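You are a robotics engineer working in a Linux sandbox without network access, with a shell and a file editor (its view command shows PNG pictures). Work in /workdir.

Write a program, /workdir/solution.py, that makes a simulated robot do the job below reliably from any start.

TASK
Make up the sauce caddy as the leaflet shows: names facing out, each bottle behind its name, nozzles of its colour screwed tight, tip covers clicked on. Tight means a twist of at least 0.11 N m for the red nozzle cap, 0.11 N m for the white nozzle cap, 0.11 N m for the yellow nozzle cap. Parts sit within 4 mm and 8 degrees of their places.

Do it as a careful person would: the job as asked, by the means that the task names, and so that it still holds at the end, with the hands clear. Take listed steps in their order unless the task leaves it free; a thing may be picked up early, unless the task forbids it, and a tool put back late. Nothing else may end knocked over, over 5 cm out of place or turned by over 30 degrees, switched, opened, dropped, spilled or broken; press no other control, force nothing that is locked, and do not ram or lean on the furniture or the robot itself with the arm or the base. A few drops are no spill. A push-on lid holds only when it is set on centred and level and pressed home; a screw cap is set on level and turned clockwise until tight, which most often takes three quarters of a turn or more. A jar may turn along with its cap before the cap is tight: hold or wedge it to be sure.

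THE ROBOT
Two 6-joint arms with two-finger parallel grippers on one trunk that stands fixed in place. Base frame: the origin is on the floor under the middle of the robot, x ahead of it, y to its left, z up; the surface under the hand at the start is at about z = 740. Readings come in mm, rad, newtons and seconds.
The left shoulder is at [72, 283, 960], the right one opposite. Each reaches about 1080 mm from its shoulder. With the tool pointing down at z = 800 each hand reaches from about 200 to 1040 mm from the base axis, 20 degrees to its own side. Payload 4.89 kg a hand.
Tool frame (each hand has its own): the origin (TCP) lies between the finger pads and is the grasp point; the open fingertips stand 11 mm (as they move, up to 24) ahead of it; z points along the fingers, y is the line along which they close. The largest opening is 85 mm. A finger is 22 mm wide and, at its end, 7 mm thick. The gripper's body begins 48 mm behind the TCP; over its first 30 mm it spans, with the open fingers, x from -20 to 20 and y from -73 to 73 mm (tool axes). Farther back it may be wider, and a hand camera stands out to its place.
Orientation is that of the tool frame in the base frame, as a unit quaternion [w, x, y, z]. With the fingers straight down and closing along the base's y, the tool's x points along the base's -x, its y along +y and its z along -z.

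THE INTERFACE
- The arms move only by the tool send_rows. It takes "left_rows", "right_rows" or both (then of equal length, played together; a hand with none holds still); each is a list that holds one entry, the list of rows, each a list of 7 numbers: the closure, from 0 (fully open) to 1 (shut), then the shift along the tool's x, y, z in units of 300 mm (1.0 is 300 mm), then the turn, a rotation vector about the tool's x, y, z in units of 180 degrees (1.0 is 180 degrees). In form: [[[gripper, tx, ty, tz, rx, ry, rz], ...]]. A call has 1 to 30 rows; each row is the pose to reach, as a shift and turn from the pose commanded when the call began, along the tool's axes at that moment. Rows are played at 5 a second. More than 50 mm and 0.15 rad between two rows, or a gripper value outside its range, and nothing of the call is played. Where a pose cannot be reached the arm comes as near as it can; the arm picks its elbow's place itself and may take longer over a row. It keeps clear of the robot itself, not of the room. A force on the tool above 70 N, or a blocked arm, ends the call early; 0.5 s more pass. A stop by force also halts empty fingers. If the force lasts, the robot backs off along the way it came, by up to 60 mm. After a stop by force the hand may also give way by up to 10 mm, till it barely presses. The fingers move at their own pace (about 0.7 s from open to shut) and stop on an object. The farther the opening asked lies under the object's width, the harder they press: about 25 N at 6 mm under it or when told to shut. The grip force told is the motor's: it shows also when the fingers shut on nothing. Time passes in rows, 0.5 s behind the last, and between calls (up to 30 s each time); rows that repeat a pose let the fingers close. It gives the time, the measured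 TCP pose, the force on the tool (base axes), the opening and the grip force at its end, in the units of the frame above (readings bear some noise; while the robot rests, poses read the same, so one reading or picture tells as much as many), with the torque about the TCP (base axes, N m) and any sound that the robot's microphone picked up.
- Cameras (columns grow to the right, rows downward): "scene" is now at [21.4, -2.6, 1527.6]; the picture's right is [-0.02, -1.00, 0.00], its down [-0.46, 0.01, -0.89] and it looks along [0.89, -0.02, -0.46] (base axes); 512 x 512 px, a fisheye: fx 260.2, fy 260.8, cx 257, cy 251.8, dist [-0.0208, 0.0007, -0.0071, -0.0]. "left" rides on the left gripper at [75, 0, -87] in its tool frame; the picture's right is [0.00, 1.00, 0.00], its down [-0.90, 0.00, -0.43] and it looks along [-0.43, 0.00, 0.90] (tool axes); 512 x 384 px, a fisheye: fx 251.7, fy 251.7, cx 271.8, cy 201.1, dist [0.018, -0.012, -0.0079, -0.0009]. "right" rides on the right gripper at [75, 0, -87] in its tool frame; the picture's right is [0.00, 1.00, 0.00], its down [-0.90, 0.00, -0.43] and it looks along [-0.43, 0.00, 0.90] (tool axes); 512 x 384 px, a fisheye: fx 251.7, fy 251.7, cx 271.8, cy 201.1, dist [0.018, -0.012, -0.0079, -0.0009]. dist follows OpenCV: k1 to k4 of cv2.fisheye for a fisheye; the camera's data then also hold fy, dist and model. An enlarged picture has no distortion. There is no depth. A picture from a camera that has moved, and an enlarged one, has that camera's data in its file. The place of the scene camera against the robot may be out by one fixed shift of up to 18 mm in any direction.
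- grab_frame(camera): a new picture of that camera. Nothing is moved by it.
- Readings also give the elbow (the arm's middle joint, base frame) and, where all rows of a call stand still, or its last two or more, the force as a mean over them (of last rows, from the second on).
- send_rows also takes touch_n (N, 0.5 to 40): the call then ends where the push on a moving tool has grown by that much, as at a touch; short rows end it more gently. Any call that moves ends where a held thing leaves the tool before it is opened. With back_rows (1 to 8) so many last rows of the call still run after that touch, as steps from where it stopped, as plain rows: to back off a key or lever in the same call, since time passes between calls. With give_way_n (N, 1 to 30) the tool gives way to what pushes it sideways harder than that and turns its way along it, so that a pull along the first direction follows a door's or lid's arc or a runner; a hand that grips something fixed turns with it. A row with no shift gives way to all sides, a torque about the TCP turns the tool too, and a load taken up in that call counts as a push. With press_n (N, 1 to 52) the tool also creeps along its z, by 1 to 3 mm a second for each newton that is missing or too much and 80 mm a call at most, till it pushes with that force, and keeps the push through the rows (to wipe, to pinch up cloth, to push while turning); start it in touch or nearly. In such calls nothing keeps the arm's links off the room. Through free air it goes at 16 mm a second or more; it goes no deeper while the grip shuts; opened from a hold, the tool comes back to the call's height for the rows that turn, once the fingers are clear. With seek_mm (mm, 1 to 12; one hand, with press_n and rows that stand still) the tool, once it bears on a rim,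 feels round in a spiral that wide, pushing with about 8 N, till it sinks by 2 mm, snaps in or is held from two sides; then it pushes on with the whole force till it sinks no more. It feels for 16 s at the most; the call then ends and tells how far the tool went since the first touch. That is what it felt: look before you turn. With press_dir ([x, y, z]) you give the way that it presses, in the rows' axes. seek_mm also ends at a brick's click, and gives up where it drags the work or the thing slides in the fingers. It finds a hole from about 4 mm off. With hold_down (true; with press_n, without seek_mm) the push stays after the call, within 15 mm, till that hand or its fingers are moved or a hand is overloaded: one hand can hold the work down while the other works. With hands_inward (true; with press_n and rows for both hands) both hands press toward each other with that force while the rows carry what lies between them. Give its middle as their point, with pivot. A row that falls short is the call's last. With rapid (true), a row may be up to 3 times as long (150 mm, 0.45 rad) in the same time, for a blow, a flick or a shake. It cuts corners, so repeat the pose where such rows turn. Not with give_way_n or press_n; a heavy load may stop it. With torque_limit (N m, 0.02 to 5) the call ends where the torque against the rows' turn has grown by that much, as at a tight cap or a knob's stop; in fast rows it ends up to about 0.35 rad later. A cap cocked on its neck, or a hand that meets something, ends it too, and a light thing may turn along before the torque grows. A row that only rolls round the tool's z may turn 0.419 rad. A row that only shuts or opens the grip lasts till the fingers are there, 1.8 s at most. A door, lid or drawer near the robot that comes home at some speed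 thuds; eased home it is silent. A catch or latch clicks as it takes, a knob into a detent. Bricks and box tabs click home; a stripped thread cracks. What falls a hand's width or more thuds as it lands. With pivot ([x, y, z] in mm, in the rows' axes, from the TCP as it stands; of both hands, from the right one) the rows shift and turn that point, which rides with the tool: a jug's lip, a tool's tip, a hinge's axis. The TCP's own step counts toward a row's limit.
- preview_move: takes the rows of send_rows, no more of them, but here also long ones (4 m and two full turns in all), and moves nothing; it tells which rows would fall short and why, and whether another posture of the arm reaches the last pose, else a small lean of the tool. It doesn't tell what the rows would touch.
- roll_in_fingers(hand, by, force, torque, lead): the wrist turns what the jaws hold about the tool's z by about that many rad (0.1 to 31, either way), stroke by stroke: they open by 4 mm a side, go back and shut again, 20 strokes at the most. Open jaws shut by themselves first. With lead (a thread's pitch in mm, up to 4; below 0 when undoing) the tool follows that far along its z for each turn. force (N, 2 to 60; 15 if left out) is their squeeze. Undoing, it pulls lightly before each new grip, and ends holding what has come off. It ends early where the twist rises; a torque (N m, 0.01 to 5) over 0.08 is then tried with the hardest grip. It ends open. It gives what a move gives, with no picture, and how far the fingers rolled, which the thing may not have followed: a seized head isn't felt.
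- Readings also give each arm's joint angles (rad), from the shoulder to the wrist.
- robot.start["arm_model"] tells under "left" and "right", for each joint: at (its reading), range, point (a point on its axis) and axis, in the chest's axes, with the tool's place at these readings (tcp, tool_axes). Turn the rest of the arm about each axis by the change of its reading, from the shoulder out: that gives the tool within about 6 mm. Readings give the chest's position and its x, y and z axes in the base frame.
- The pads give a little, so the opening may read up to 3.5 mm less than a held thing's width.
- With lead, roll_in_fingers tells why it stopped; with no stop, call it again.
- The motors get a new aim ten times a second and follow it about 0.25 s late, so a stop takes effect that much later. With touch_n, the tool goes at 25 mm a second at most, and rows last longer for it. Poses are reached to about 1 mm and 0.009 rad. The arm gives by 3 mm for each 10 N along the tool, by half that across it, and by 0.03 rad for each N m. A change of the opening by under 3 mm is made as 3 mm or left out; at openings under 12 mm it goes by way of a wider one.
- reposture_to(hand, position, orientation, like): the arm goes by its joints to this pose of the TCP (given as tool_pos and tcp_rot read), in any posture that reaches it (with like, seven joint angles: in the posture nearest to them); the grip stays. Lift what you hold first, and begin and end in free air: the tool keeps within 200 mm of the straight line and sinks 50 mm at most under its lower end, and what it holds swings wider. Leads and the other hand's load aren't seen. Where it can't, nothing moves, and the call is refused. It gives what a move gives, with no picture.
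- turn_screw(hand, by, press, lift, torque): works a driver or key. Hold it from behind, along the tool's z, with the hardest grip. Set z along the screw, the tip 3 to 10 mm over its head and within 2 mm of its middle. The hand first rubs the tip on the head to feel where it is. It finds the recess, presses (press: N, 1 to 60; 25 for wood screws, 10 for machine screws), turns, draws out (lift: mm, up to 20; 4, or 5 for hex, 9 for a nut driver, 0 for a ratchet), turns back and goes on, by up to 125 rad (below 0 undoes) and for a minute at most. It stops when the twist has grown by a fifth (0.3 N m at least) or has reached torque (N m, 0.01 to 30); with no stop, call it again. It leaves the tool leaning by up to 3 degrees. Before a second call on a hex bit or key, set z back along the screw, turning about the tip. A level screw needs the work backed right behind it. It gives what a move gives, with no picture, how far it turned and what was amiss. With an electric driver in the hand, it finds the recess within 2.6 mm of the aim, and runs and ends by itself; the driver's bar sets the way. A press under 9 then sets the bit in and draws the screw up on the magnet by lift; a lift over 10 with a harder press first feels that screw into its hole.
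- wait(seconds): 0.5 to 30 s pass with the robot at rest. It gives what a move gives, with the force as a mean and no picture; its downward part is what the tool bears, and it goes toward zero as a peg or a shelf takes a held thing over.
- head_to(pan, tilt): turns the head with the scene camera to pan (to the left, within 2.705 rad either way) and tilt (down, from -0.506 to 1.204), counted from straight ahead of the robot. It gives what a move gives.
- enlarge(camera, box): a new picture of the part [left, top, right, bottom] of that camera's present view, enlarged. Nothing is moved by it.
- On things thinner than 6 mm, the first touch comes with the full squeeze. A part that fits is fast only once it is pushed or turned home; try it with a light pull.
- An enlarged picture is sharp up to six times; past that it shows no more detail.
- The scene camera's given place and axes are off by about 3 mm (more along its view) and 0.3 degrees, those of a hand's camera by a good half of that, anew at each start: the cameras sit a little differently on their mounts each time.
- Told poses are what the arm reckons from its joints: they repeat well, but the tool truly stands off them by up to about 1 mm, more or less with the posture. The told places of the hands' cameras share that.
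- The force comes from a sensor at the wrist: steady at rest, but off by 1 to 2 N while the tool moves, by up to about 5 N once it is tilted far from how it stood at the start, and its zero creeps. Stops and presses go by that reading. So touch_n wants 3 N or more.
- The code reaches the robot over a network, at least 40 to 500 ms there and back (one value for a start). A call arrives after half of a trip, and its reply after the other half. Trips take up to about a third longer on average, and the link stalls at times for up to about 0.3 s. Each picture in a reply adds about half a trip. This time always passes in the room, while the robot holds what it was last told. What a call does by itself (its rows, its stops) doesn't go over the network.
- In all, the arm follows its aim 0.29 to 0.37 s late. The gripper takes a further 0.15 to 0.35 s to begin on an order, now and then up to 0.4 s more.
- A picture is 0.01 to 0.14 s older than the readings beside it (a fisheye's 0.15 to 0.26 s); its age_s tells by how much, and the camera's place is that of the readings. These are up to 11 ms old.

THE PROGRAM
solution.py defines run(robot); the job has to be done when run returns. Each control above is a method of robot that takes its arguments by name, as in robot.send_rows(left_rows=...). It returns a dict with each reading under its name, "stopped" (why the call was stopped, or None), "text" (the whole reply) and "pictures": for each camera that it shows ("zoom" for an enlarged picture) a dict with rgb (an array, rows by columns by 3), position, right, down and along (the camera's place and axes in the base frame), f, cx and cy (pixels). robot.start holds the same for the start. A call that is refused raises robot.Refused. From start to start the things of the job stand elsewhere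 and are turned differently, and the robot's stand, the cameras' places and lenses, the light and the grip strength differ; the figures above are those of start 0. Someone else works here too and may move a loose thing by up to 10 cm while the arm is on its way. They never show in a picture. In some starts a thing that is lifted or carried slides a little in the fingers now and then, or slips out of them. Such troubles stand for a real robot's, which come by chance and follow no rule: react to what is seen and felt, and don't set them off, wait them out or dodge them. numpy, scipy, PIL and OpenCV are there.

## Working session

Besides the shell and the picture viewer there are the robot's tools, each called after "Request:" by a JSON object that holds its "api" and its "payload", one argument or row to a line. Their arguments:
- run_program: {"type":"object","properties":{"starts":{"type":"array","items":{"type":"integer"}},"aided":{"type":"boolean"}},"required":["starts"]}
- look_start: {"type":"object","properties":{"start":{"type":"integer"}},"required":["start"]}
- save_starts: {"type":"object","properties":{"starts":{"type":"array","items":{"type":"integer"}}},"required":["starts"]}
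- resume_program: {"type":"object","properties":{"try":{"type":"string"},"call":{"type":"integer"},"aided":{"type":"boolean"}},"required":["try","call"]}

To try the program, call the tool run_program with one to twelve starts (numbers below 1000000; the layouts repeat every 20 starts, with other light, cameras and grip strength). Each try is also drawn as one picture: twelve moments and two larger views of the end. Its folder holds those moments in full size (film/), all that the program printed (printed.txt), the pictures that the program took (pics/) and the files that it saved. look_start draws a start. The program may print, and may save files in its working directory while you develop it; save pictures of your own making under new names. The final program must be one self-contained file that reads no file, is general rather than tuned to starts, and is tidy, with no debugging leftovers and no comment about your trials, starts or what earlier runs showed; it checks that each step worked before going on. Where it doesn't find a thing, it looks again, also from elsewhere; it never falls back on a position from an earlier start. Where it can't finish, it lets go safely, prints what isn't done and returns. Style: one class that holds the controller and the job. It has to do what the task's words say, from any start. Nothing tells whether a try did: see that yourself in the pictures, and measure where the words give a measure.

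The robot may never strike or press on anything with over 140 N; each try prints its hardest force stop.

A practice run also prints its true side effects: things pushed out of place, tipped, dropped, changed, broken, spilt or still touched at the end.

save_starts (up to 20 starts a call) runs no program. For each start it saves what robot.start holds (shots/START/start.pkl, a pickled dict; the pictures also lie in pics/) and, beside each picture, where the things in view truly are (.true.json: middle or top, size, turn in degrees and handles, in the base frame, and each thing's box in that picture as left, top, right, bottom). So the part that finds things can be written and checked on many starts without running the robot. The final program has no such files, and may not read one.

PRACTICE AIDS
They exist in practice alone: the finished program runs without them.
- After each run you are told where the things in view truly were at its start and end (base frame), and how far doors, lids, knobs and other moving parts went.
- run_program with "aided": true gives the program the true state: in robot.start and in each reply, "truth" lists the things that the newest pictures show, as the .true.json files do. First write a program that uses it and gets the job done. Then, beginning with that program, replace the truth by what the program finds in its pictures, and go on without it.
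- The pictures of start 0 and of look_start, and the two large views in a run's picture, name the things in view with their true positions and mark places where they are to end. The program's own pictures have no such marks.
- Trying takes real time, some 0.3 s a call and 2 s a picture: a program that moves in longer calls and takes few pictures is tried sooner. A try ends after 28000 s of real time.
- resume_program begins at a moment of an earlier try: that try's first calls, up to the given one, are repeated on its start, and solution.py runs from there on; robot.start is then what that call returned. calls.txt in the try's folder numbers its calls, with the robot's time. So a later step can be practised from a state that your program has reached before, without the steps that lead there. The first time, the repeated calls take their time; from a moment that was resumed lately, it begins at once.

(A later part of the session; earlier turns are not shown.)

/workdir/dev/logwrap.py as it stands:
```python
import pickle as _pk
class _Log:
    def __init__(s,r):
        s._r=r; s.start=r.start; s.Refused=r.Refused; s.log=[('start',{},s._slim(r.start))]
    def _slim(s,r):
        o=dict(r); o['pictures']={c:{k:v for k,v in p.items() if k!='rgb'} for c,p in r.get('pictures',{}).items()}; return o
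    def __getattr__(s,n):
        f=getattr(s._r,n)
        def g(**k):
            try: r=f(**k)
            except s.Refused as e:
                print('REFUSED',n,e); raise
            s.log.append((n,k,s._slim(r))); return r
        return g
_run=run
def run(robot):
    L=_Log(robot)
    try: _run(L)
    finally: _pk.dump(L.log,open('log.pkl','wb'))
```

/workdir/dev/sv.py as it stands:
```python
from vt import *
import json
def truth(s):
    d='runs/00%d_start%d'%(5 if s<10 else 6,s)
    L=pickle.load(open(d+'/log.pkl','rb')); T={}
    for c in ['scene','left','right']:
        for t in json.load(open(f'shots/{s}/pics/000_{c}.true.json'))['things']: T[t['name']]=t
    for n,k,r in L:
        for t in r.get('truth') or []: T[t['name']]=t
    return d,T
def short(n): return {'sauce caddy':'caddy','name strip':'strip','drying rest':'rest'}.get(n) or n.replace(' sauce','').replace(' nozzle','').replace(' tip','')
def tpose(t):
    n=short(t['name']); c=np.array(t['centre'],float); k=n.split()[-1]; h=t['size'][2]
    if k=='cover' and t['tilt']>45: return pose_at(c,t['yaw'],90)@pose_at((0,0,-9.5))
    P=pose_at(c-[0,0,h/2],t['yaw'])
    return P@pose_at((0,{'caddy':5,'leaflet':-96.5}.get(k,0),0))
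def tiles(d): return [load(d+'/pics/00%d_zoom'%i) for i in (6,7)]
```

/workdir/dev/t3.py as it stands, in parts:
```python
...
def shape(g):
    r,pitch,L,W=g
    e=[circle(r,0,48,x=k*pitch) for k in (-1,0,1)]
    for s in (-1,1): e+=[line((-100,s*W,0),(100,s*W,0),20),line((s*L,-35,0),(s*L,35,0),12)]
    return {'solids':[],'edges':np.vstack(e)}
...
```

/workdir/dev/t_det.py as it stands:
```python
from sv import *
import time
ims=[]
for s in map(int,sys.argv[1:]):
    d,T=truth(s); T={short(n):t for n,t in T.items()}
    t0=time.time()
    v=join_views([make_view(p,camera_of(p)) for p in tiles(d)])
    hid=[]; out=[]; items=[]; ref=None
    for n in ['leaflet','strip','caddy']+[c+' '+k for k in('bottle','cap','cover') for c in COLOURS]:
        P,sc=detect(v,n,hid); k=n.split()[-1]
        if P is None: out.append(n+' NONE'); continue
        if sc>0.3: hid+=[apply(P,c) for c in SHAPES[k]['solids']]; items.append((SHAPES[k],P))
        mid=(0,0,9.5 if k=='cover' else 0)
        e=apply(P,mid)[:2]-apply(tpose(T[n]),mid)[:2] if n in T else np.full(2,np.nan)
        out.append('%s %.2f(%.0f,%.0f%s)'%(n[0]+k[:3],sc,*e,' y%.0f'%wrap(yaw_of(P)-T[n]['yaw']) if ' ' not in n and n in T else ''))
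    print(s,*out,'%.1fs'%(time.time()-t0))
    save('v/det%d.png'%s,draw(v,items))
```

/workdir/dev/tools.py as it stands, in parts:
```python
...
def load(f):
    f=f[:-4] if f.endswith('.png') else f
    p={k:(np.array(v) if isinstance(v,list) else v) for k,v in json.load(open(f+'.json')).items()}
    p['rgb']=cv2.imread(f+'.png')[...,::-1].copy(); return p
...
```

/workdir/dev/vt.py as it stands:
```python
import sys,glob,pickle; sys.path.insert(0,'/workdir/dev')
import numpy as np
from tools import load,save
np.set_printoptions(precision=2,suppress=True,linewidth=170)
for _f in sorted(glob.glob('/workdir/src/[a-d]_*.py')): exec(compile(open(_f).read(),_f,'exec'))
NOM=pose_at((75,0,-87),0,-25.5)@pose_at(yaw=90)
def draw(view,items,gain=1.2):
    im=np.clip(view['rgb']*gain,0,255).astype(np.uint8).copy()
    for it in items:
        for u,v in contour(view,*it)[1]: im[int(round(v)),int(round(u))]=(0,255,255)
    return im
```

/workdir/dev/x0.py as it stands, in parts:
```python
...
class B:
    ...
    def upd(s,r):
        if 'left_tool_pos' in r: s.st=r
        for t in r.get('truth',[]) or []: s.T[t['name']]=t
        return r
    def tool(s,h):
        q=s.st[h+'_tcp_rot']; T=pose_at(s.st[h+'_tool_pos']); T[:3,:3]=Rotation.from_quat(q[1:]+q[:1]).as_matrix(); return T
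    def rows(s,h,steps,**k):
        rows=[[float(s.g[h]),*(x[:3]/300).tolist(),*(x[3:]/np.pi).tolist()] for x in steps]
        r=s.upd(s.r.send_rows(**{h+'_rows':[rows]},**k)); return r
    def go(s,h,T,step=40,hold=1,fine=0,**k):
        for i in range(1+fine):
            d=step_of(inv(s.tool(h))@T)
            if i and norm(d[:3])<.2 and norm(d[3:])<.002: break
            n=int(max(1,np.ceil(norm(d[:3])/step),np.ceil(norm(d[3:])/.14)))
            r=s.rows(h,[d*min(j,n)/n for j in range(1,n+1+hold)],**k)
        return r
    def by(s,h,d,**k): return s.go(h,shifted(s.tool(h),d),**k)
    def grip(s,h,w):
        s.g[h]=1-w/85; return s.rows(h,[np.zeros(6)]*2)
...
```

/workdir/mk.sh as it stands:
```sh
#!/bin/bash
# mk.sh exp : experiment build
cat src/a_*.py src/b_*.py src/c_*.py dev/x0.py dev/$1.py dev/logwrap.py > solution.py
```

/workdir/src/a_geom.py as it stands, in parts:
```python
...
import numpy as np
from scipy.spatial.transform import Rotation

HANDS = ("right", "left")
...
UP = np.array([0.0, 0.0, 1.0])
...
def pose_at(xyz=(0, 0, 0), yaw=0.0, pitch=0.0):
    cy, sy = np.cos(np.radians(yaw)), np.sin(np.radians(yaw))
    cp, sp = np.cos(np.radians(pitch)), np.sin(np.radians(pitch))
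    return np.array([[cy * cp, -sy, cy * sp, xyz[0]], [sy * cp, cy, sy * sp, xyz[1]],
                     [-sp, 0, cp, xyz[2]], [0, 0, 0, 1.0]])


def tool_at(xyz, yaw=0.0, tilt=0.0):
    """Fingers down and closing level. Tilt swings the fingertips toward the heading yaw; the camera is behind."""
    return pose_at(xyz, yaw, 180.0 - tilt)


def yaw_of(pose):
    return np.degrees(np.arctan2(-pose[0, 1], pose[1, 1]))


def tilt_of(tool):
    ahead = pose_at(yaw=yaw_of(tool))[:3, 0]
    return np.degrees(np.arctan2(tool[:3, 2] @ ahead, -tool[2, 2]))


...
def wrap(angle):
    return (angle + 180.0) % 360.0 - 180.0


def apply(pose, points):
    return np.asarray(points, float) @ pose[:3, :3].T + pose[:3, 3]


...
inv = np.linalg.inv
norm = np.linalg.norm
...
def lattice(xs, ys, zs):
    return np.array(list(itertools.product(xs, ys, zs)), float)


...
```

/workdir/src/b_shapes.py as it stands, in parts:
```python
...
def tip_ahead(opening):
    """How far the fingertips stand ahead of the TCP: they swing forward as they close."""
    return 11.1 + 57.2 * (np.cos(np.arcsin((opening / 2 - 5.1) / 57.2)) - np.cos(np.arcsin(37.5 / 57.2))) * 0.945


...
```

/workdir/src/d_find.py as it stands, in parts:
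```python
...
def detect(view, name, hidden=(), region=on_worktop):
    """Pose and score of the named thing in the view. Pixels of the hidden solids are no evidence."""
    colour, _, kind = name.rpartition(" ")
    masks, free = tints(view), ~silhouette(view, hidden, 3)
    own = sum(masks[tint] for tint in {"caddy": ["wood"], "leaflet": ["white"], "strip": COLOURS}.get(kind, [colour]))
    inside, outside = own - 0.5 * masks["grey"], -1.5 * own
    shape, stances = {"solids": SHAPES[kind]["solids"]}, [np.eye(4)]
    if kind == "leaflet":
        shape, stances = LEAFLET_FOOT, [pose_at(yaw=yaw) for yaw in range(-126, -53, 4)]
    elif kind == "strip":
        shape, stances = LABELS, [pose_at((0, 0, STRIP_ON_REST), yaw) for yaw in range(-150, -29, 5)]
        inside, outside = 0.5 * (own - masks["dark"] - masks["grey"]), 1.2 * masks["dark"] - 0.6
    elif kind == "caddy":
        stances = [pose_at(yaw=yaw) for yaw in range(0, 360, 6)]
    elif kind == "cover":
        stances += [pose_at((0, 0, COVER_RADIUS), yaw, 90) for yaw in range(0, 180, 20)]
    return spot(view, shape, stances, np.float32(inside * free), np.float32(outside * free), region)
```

View /workdir/v/m.png

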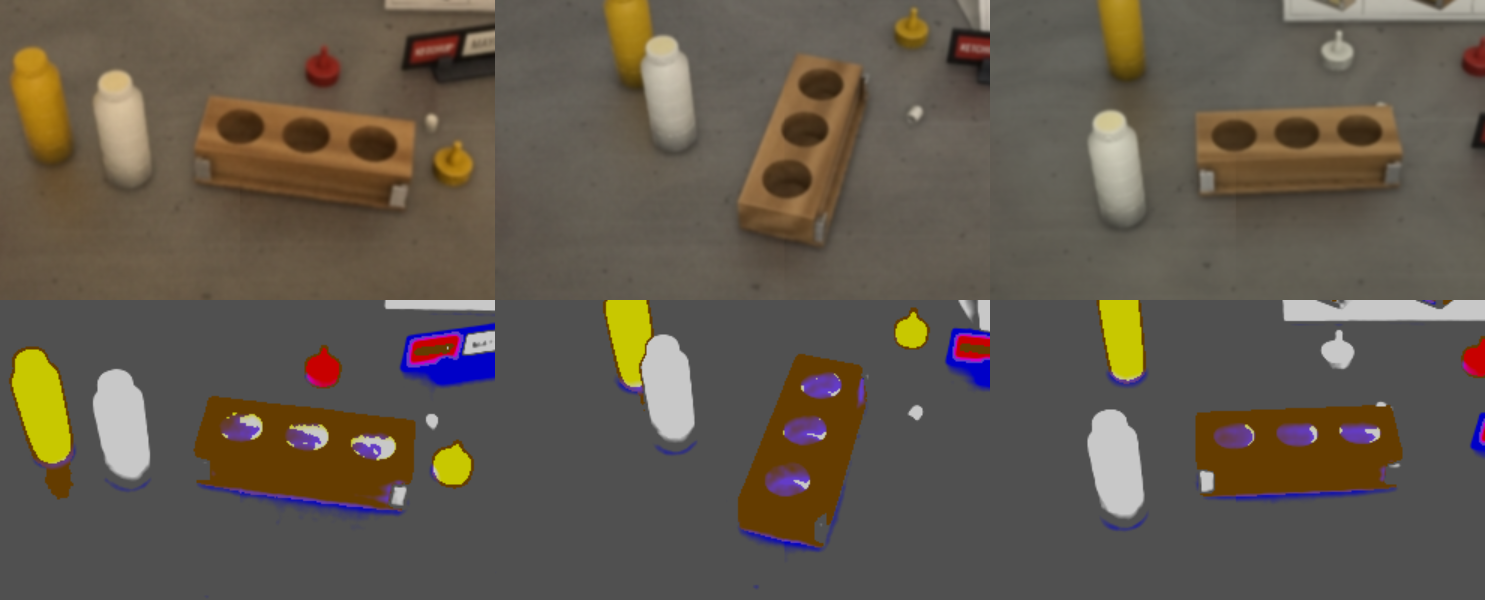

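```bash
cd /workdir; sed -i 's/for yaw in range(0, 360, 6)/for yaw in range(0, 360, 4)/' src/d_find.py
cat > dev/x4.py <<'E'
def run(robot):
    b=B(robot); h='right'; b.g[h]=1
    def s2(t):
        r=b.st; extra=[l[:130] for l in r['text'].split('\n') if not l.startswith(('left_','right_','chest','head','time_s')) and 'joints allow' not in l]
        B_,C_,D_=b.T['red sauce bottle'],b.T['red nozzle cap'],b.T['sauce caddy']
        print(t,r[h+'_tool_pos'],'%.0f'%yaw_of(b.tool(h)),r[h+'_contact_force'],r[h+'_ft_torque'][2],'B',B_['yaw'],B_['tilt'],'rel',wrap(C_['yaw']-B_['yaw']),C_['centre'],D_['centre'][:2],*extra)
    b.upd(robot.grab_frame(camera='scene'))
    b.rows(h,[np.r_[0,0,0,0,0,np.radians(100*min(j,6)/6)] for j in range(1,9)],press_n=6); s2('pre')
    b.grip(h,52); b.go(h,tool_at(b.tool(h)[:3,3]+[0,0,0],150)); b.grip(h,0); s2('regrip')
    b.rows(h,[np.r_[0,0,0,0,0,np.radians(40*min(j,3)/3)] for j in range(1,6)],press_n=8); s2('pre')
    for i in range(8):
        b.by(h,[-.07,-1,0],hold=3); s2('side')
        if b.st[h+'_contact_force'][1]>2.2: break
    for i in range(16):
        b.rows(h,[np.r_[0,0,0,0,0,np.radians(10*min(j,2)/2)] for j in range(1,6)],press_n=8+(6 if i>9 else 0)); s2(i)
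    b.grip(h,52); s2('open')
E
./mk.sh x4
```

```text
(no output)
```

Request:
{"api": "resume_program", "payload": {
  "try": "runs/008_start3",
  "call": 69,
  "aided": true
}}

```text
start 3: the program ran to its end; ended at 169 s after 27 calls; force stops 0; side effects: none; picture: runs/010_start3/film.png
truly, at the start (base frame, mm): sauce caddy middle [626.0, -2.0, 764.0], turned -94.0 degrees; name strip middle [711.0, -317.0, 775.0], turned -89.0 degrees; red sauce bottle middle [606.0, 443.0, 811.0], turned 31.0 degrees; white sauce bottle middle [477.0, 114.0, 811.0], turned 0.0 degrees; yellow sauce bottle middle [744.0, 308.0, 811.0], turned -96.0 degrees; red nozzle cap middle [439.0, -397.0, 763.0], turned -45.0 degrees; red tip cover middle [522.0, -376.0, 747.0], turned -63.0 degrees; white nozzle cap middle [437.0, -7.0, 763.0], turned 31.0 degrees; white tip cover middle [572.0, -194.0, 747.0], turned -54.0 degrees; yellow nozzle cap middle [783.0, -191.0, 763.0], turned 135.0 degrees; yellow tip cover middle [651.0, -276.0, 747.0], turned -96.0 degrees; drying rest middle [711.0, -317.0, 753.0], turned -89.0 degrees; leaflet middle [985.0, -181.0, 873.0], turned -90.0 degrees
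truly, at the end (base frame, mm): sauce caddy middle [627.0, -2.0, 764.0], turned -94.0 degrees; name strip middle [711.0, -317.0, 775.0], turned -89.0 degrees; red sauce bottle middle [638.0, 69.0, 820.0], turned -124.0 degrees; white sauce bottle middle [477.0, 114.0, 811.0], turned 0.0 degrees; yellow sauce bottle middle [744.0, 308.0, 811.0], turned -96.0 degrees; red nozzle cap middle [638.0, 69.0, 901.0], turned -66.0 degrees; red tip cover middle [522.0, -376.0, 747.0], turned -63.0 degrees; white nozzle cap middle [437.0, -7.0, 763.0], turned 31.0 degrees; white tip cover middle [572.0, -194.0, 747.0], turned -54.0 degrees; yellow nozzle cap middle [783.0, -191.0, 763.0], turned 135.0 degrees; yellow tip cover middle [651.0, -276.0, 747.0], turned -96.0 degrees; drying rest middle [711.0, -317.0, 753.0], turned -89.0 degrees; leaflet middle [985.0, -181.0, 873.0], turned -90.0 degrees
pre [637.1, 71.0, 896.7] -5 [-0.8, -0.8, 5.9] 0.02 B 22.0 0 rel 108.0 [637.0, 71.0, 901.0] [627.0, -2.0]
regrip [636.9, 70.9, 894.0] 150 [0.5, 0.5, 0.4] 0.01 B 22.0 0 rel 108.0 [637.0, 71.0, 901.0] [627.0, -2.0]
pre [636.9, 71.0, 893.6] 110 [-0.8, -1.4, 6.4] 0.06 B 21.0 0 rel 70.0 [637.0, 71.0, 901.0] [627.0, -2.0]
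side [637.0, 70.6, 893.7] 110 [-0.2, 0.9, 6.4] 0.0 B 21.0 0 rel 70.0 [637.0, 71.0, 901.0] [627.0, -2.0]
side [637.2, 69.6, 893.9] 110 [-0.1, 1.7, 5.7] -0.02 B 21.0 0 rel 70.0 [638.0, 70.0, 901.0] [627.0, -2.0]
side [637.2, 69.6, 893.9] 110 [0.0, 1.3, 5.7] -0.02 B 21.0 0 rel 70.0 [638.0, 70.0, 901.0] [627.0, -2.0]
side [637.2, 68.4, 894.1] 110 [0.1, 2.7, 7.1] 0.0 B 21.0 1 rel 70.0 [638.0, 68.0, 901.0] [627.0, -2.0]
0 [637.3, 67.7, 893.9] 100 [0.1, 1.5, 6.9] 0.03 B 13.0 1 rel 68.0 [638.0, 68.0, 901.0] [627.0, -2.0]
1 [637.3, 67.4, 893.8] 90 [-0.1, 0.6, 7.1] 0.08 B 7.0 1 rel 64.0 [638.0, 67.0, 901.0] [627.0, -2.0]
2 [637.2, 67.6, 893.8] 80 [-0.2, 1.3, 6.8] 0.03 B 2.0 1 rel 59.0 [637.0, 68.0, 901.0] [627.0, -2.0]
3 [637.3, 68.0, 893.7] 70 [0.0, 1.7, 7.6] -0.02 B -8.0 0 rel 59.0 [638.0, 68.0, 901.0] [627.0, -2.0]
4 [637.4, 67.9, 893.7] 60 [-0.6, 1.3, 7.5] 0.08 B -18.0 0 rel 59.0 [638.0, 68.0, 901.0] [627.0, -2.0]
5 [637.0, 68.4, 893.7] 50 [1.6, 3.5, 6.8] 0.1 B -28.0 0 rel 59.0 [637.0, 68.0, 901.0] [627.0, -2.0]
6 [637.2, 67.9, 893.7] 40 [1.2, 0.8, 9.0] 0.07 B -38.0 0 rel 59.0 [638.0, 68.0, 901.0] [627.0, -2.0]
7 [637.1, 68.4, 893.6] 30 [1.0, 1.4, 9.3] 0.09 B -48.0 0 rel 59.0 [637.0, 68.0, 901.0] [627.0, -2.0]
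8 [637.1, 68.0, 893.6] 20 [1.6, 1.7, 7.7] 0.06 B -58.0 0 rel 59.0 [637.0, 68.0, 901.0] [627.0, -2.0]
9 [637.2, 68.4, 893.6] 10 [0.9, 1.7, 9.1] 0.09 B -67.0 0 rel 58.0 [638.0, 68.0, 901.0] [627.0, -2.0]
10 [637.1, 68.4, 893.4] -0 [1.1, 2.9, 12.3] 0.09 B -77.0 0 rel 59.0 [638.0, 68.0, 901.0] [627.0, -2.0]
11 [637.4, 68.2, 892.8] -10 [0.4, 2.1, 13.8] 0.15 B -84.0 0 rel 58.0 [638.0, 68.0, 901.0] [627.0, -2.0]
12 [637.1, 68.7, 892.8] -20 [0.0, 1.2, 13.8] 0.06 B -94.0 0 rel 58.0 [638.0, 68.0, 901.0] [627.0, -2.0]
13 [637.5, 68.4, 892.8] -30 [0.3, 1.0, 13.0] 0.03 B -104.0 0 rel 58.0 [638.0, 68.0, 901.0] [627.0, -2.0]
14 [637.2, 68.5, 892.8] -40 [-0.4, 2.1, 14.6] 0.15 B -114.0 0 rel 58.0 [638.0, 68.0, 901.0] [627.0, -2.0]
15 [637.1, 68.1, 892.9] -50 [0.2, 1.5, 14.3] 0.12 B -124.0 0 rel 58.0 [638.0, 68.0, 901.0] [627.0, -2.0]
open [637.1, 68.1, 893.0] -50 [0.3, -0.5, -0.2] 0.02 B -124.0 0 rel 58.0 [638.0, 69.0, 901.0] [627.0, -2.0]
```

```bash
cd /workdir
cat > src/e_reach.py <<'E'

# ------------------------------------------------------------------ reach and clearance
# Hands and loads are sets of balls (rows of x, y, z, radius). A stance is x, y, z, yaw, tilt of a tool.

def shoulder_of(hand):
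    return np.array([60.0, 420.0 if hand == "left" else -420.0, 960.0])


def posture(hand, tools):
    """For each tool pose: the strain of the arm (infinite out of reach) and the balls of wrist and forearm."""
    shoulder, along, closing = shoulder_of(hand), tools[:, :3, 2], tools[:, :3, 1]
    side = np.sign(shoulder[1])
    wrist = tools[:, :3, 3] - 242 * along
    away = wrist - shoulder
    swing = np.arctan2(away[:, 1], away[:, 0]) + side * np.arcsin(134 / np.maximum(norm(away[:, :2], axis=1), 135))
    outward = np.c_[np.cos(swing), np.sin(swing), 0 * swing]
    lateral = np.cross(UP, outward)
    link = np.cross(along, lateral)
    bend = norm(link, axis=1) + 1e-9
    link /= bend[:, None]
    roll = np.degrees(np.arctan2((closing * link).sum(1), (closing * np.cross(link, along)).sum(1)))
    knuckle = wrist - 100 * link
    fore = knuckle + 134 * side * lateral
    span = norm(fore - shoulder, axis=1)
    used = np.c_[np.abs(roll) / 167, np.abs(span - 535) / 270, (1 - bend) / 0.6]
    strain = np.where(used.max(1) < 1, 0.3 * used[:, 0] + (used ** 8).sum(1), np.inf)
    rise = np.arcsin((fore - shoulder)[:, 2] / span) + np.arccos(np.clip((span ** 2 + 26800) / (850 * span), -1, 1))
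    elbow = shoulder + 425 * (outward * np.cos(rise)[:, None] + UP * np.sin(rise)[:, None])
    centres = np.stack([wrist, knuckle] + [fore + share * (elbow - fore) for share in (0, 0.2, 0.4, 0.6)], 1)
    return strain, np.dstack([centres, np.full(centres.shape[:2], 60.0)])


def hand_balls(opening):
    inner, tip, wide = opening / 2, tip_ahead(opening), 42 + opening / 8
    balls = [(0, 0, -95, 42), (0, 0, -130, 42), (0, 0, -165, 44), (0, 0, -200, 48), (75, 0, -103, 31), (-42, 0, -98, 29),
             (-42, 0, -125, 29), (0, 0, -66, 22)]
    for s in (-1, 1):
        balls += [(x, s * (inner + 3.5), tip - z, 3.5) for x in (-7.5, 7.5) for z in (3.5, 11)]
        balls += [(x, s * (inner + 7), tip - z, 7) for x in (-4.5, 4.5) for z in (20, 30)]
        balls += [(x, s * (inner + 14), tip - 45, 13) for x in (-6, 6)]
        balls += [(0, s * (inner / 2 + wide / 2), tip - 64, 20), (0, s * wide, -70, 21)]
    return np.array(balls)


def load_balls(shape, pose):
    corners = np.vstack(shape["solids"])
    points = lattice(*[np.linspace(low, high, int((high - low) / 25) + 2) for low, high in zip(corners.min(0), corners.max(0))])
    return np.c_[apply(pose, points), np.zeros(len(points))]


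def carried(tools, balls):
    centres = np.einsum("nij,mj->nmi", tools[:, :3, :3], balls[:, :3]) + tools[:, None, :3, 3]
    return np.dstack([centres, np.broadcast_to(balls[:, 3], centres.shape[:2])])


def gap_to(balls, shape, pose):
    """For each set of balls the gap to a shape; gaps over 40 mm count as 40."""
    if "planes" not in shape:
        shape["planes"] = [np.unique(ConvexHull(solid).equations.round(3), axis=0) for solid in shape["solids"]]
    local, gaps = apply(inv(pose), balls[..., :3]), np.full(balls.shape[:2], 40.0)
    for solid, planes in zip(shape["solids"], shape["planes"]):
        boxed = norm(np.maximum(0, np.maximum(solid.min(0) - local, local - solid.max(0))), axis=2)
        near = boxed - balls[..., 3] < 40
        flat = (local[near] @ planes[:, :3].T + planes[:, 3]).max(1)
        gaps[near] = np.minimum(gaps[near], np.where(flat > 0, np.maximum(flat, boxed[near]), flat) - balls[near][:, 3])
    return gaps.min(1)


def gap_between(balls, others):
    apart = norm(balls[:, :, None, :3] - others[:, :3], axis=3)
    return (apart - balls[:, :, None, 3] - others[:, 3]).min((1, 2))


def stance_of(hand, tool):
    """The tool's stance, with the yaw unwrapped the way that the wrist can roll."""
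    away = tool[:2, 3] - 242 * tool[:2, 2] - shoulder_of(hand)[:2]
    facing = np.degrees(np.arctan2(away[1], away[0]) + np.sign(shoulder_of(hand)[1]) * 134 / norm(away))
    return np.r_[tool[:3, 3], facing + wrap(yaw_of(tool) - facing), tilt_of(tool)]


def eased(rows):
    """Shares of a move of that many full rows, starting and ending gently."""
    speeds = np.minimum(np.minimum(*[np.arange(1, int(rows) + 4)[::way] for way in (1, -1)]) / 3, 1)
    return np.cumsum(speeds) / speeds.sum() if rows > 0.4 else np.ones(1)


def leg(start, end):
    change = end - start
    rows = max(norm(change[:3]) / 40, norm(change[3:]) / 7)
    return np.array([tool_at(s[:3], s[3], s[4]) for s in start + np.outer(eased(rows), change)])


def routes(hand, start, goal, may_level):
    """Ways up, across and down between two stances, the lowest and straightest first."""
    def raised(stance, height, pull):
        inward = shoulder_of(hand)[:2] - stance[:2]
        pull = min(pull, max(0, norm(inward) - 600))
        return np.r_[stance[:2] + pull * inward / norm(inward), max(height, stance[2]), stance[3:]]

    choices = itertools.product(range(900, 1200, 35), (0, 40, 90, 160), (1, 0) if may_level else (1,))
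    for height, pull, tilted in sorted(choices, key=lambda c: c[0] + c[1] - 100 * c[2]):
        first, last = raised(start, height, pull), raised(goal, height, pull)
        middle = [] if tilted else [(first + last) / 2 * (1, 1, 1, 1, 0)]
        yield [start, first, *middle, last, goal]
E
sed -i 's/^from scipy.spatial.transform import Rotation/from scipy.spatial import ConvexHull\nfrom scipy.spatial.transform import Rotation/' src/a_geom.py
sed -i "s/\[a-d\]_/[a-f]_/" dev/vt.py
python - <<'E'
import sys; sys.path.insert(0,'/workdir/dev')
from vt import *
# check posture() against logged joint readings
for f in ['runs/007_start3','runs/009_start3','runs/004_start3']:
    L=pickle.load(open('/workdir/'+f+'/log.pkl','rb')); e=[]
    for n,k,r in L:
        if 'left_tool_pos' not in r: continue
        for h in HANDS:
            q=r[h+'_tcp_rot']; T=pose_at(r[h+'_tool_pos']); T[:3,:3]=Rotation.from_quat(q[1:]+q[:1]).as_matrix()
            s,b=posture(h,T[None]); el=b[0,2,:3]+(b[0,3,:3]-b[0,2,:3])*5
            e.append([norm(el-r[h+'_elbow']),s[0],np.degrees(r[h+'_joint angles'][6])])
    e=np.array(e); print(f,e[:,0].max(),e[np.isinf(e[:,1]),2].round(0)[:5],np.abs(e[np.isfinite(e[:,1]),2]).max())
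print(eased(.3),eased(1),eased(2.9),np.diff(eased(10.9)).max()*10.9, np.diff(eased(1.9)).max()*1.9)
E
```

```text
runs/007_start3 7.567800588862834 [-17. -17. -17.] 89.89707805602616
runs/009_start3 7.340447618831394 [-174. -175. -175. -175. -175.] 163.40756317131078Traceback (most recent call last):
  File "<stdin>", line 5, in <module>
FileNotFoundError: [Errno 2] No such file or directory: '/workdir/runs/004_start3/log.pkl'
```

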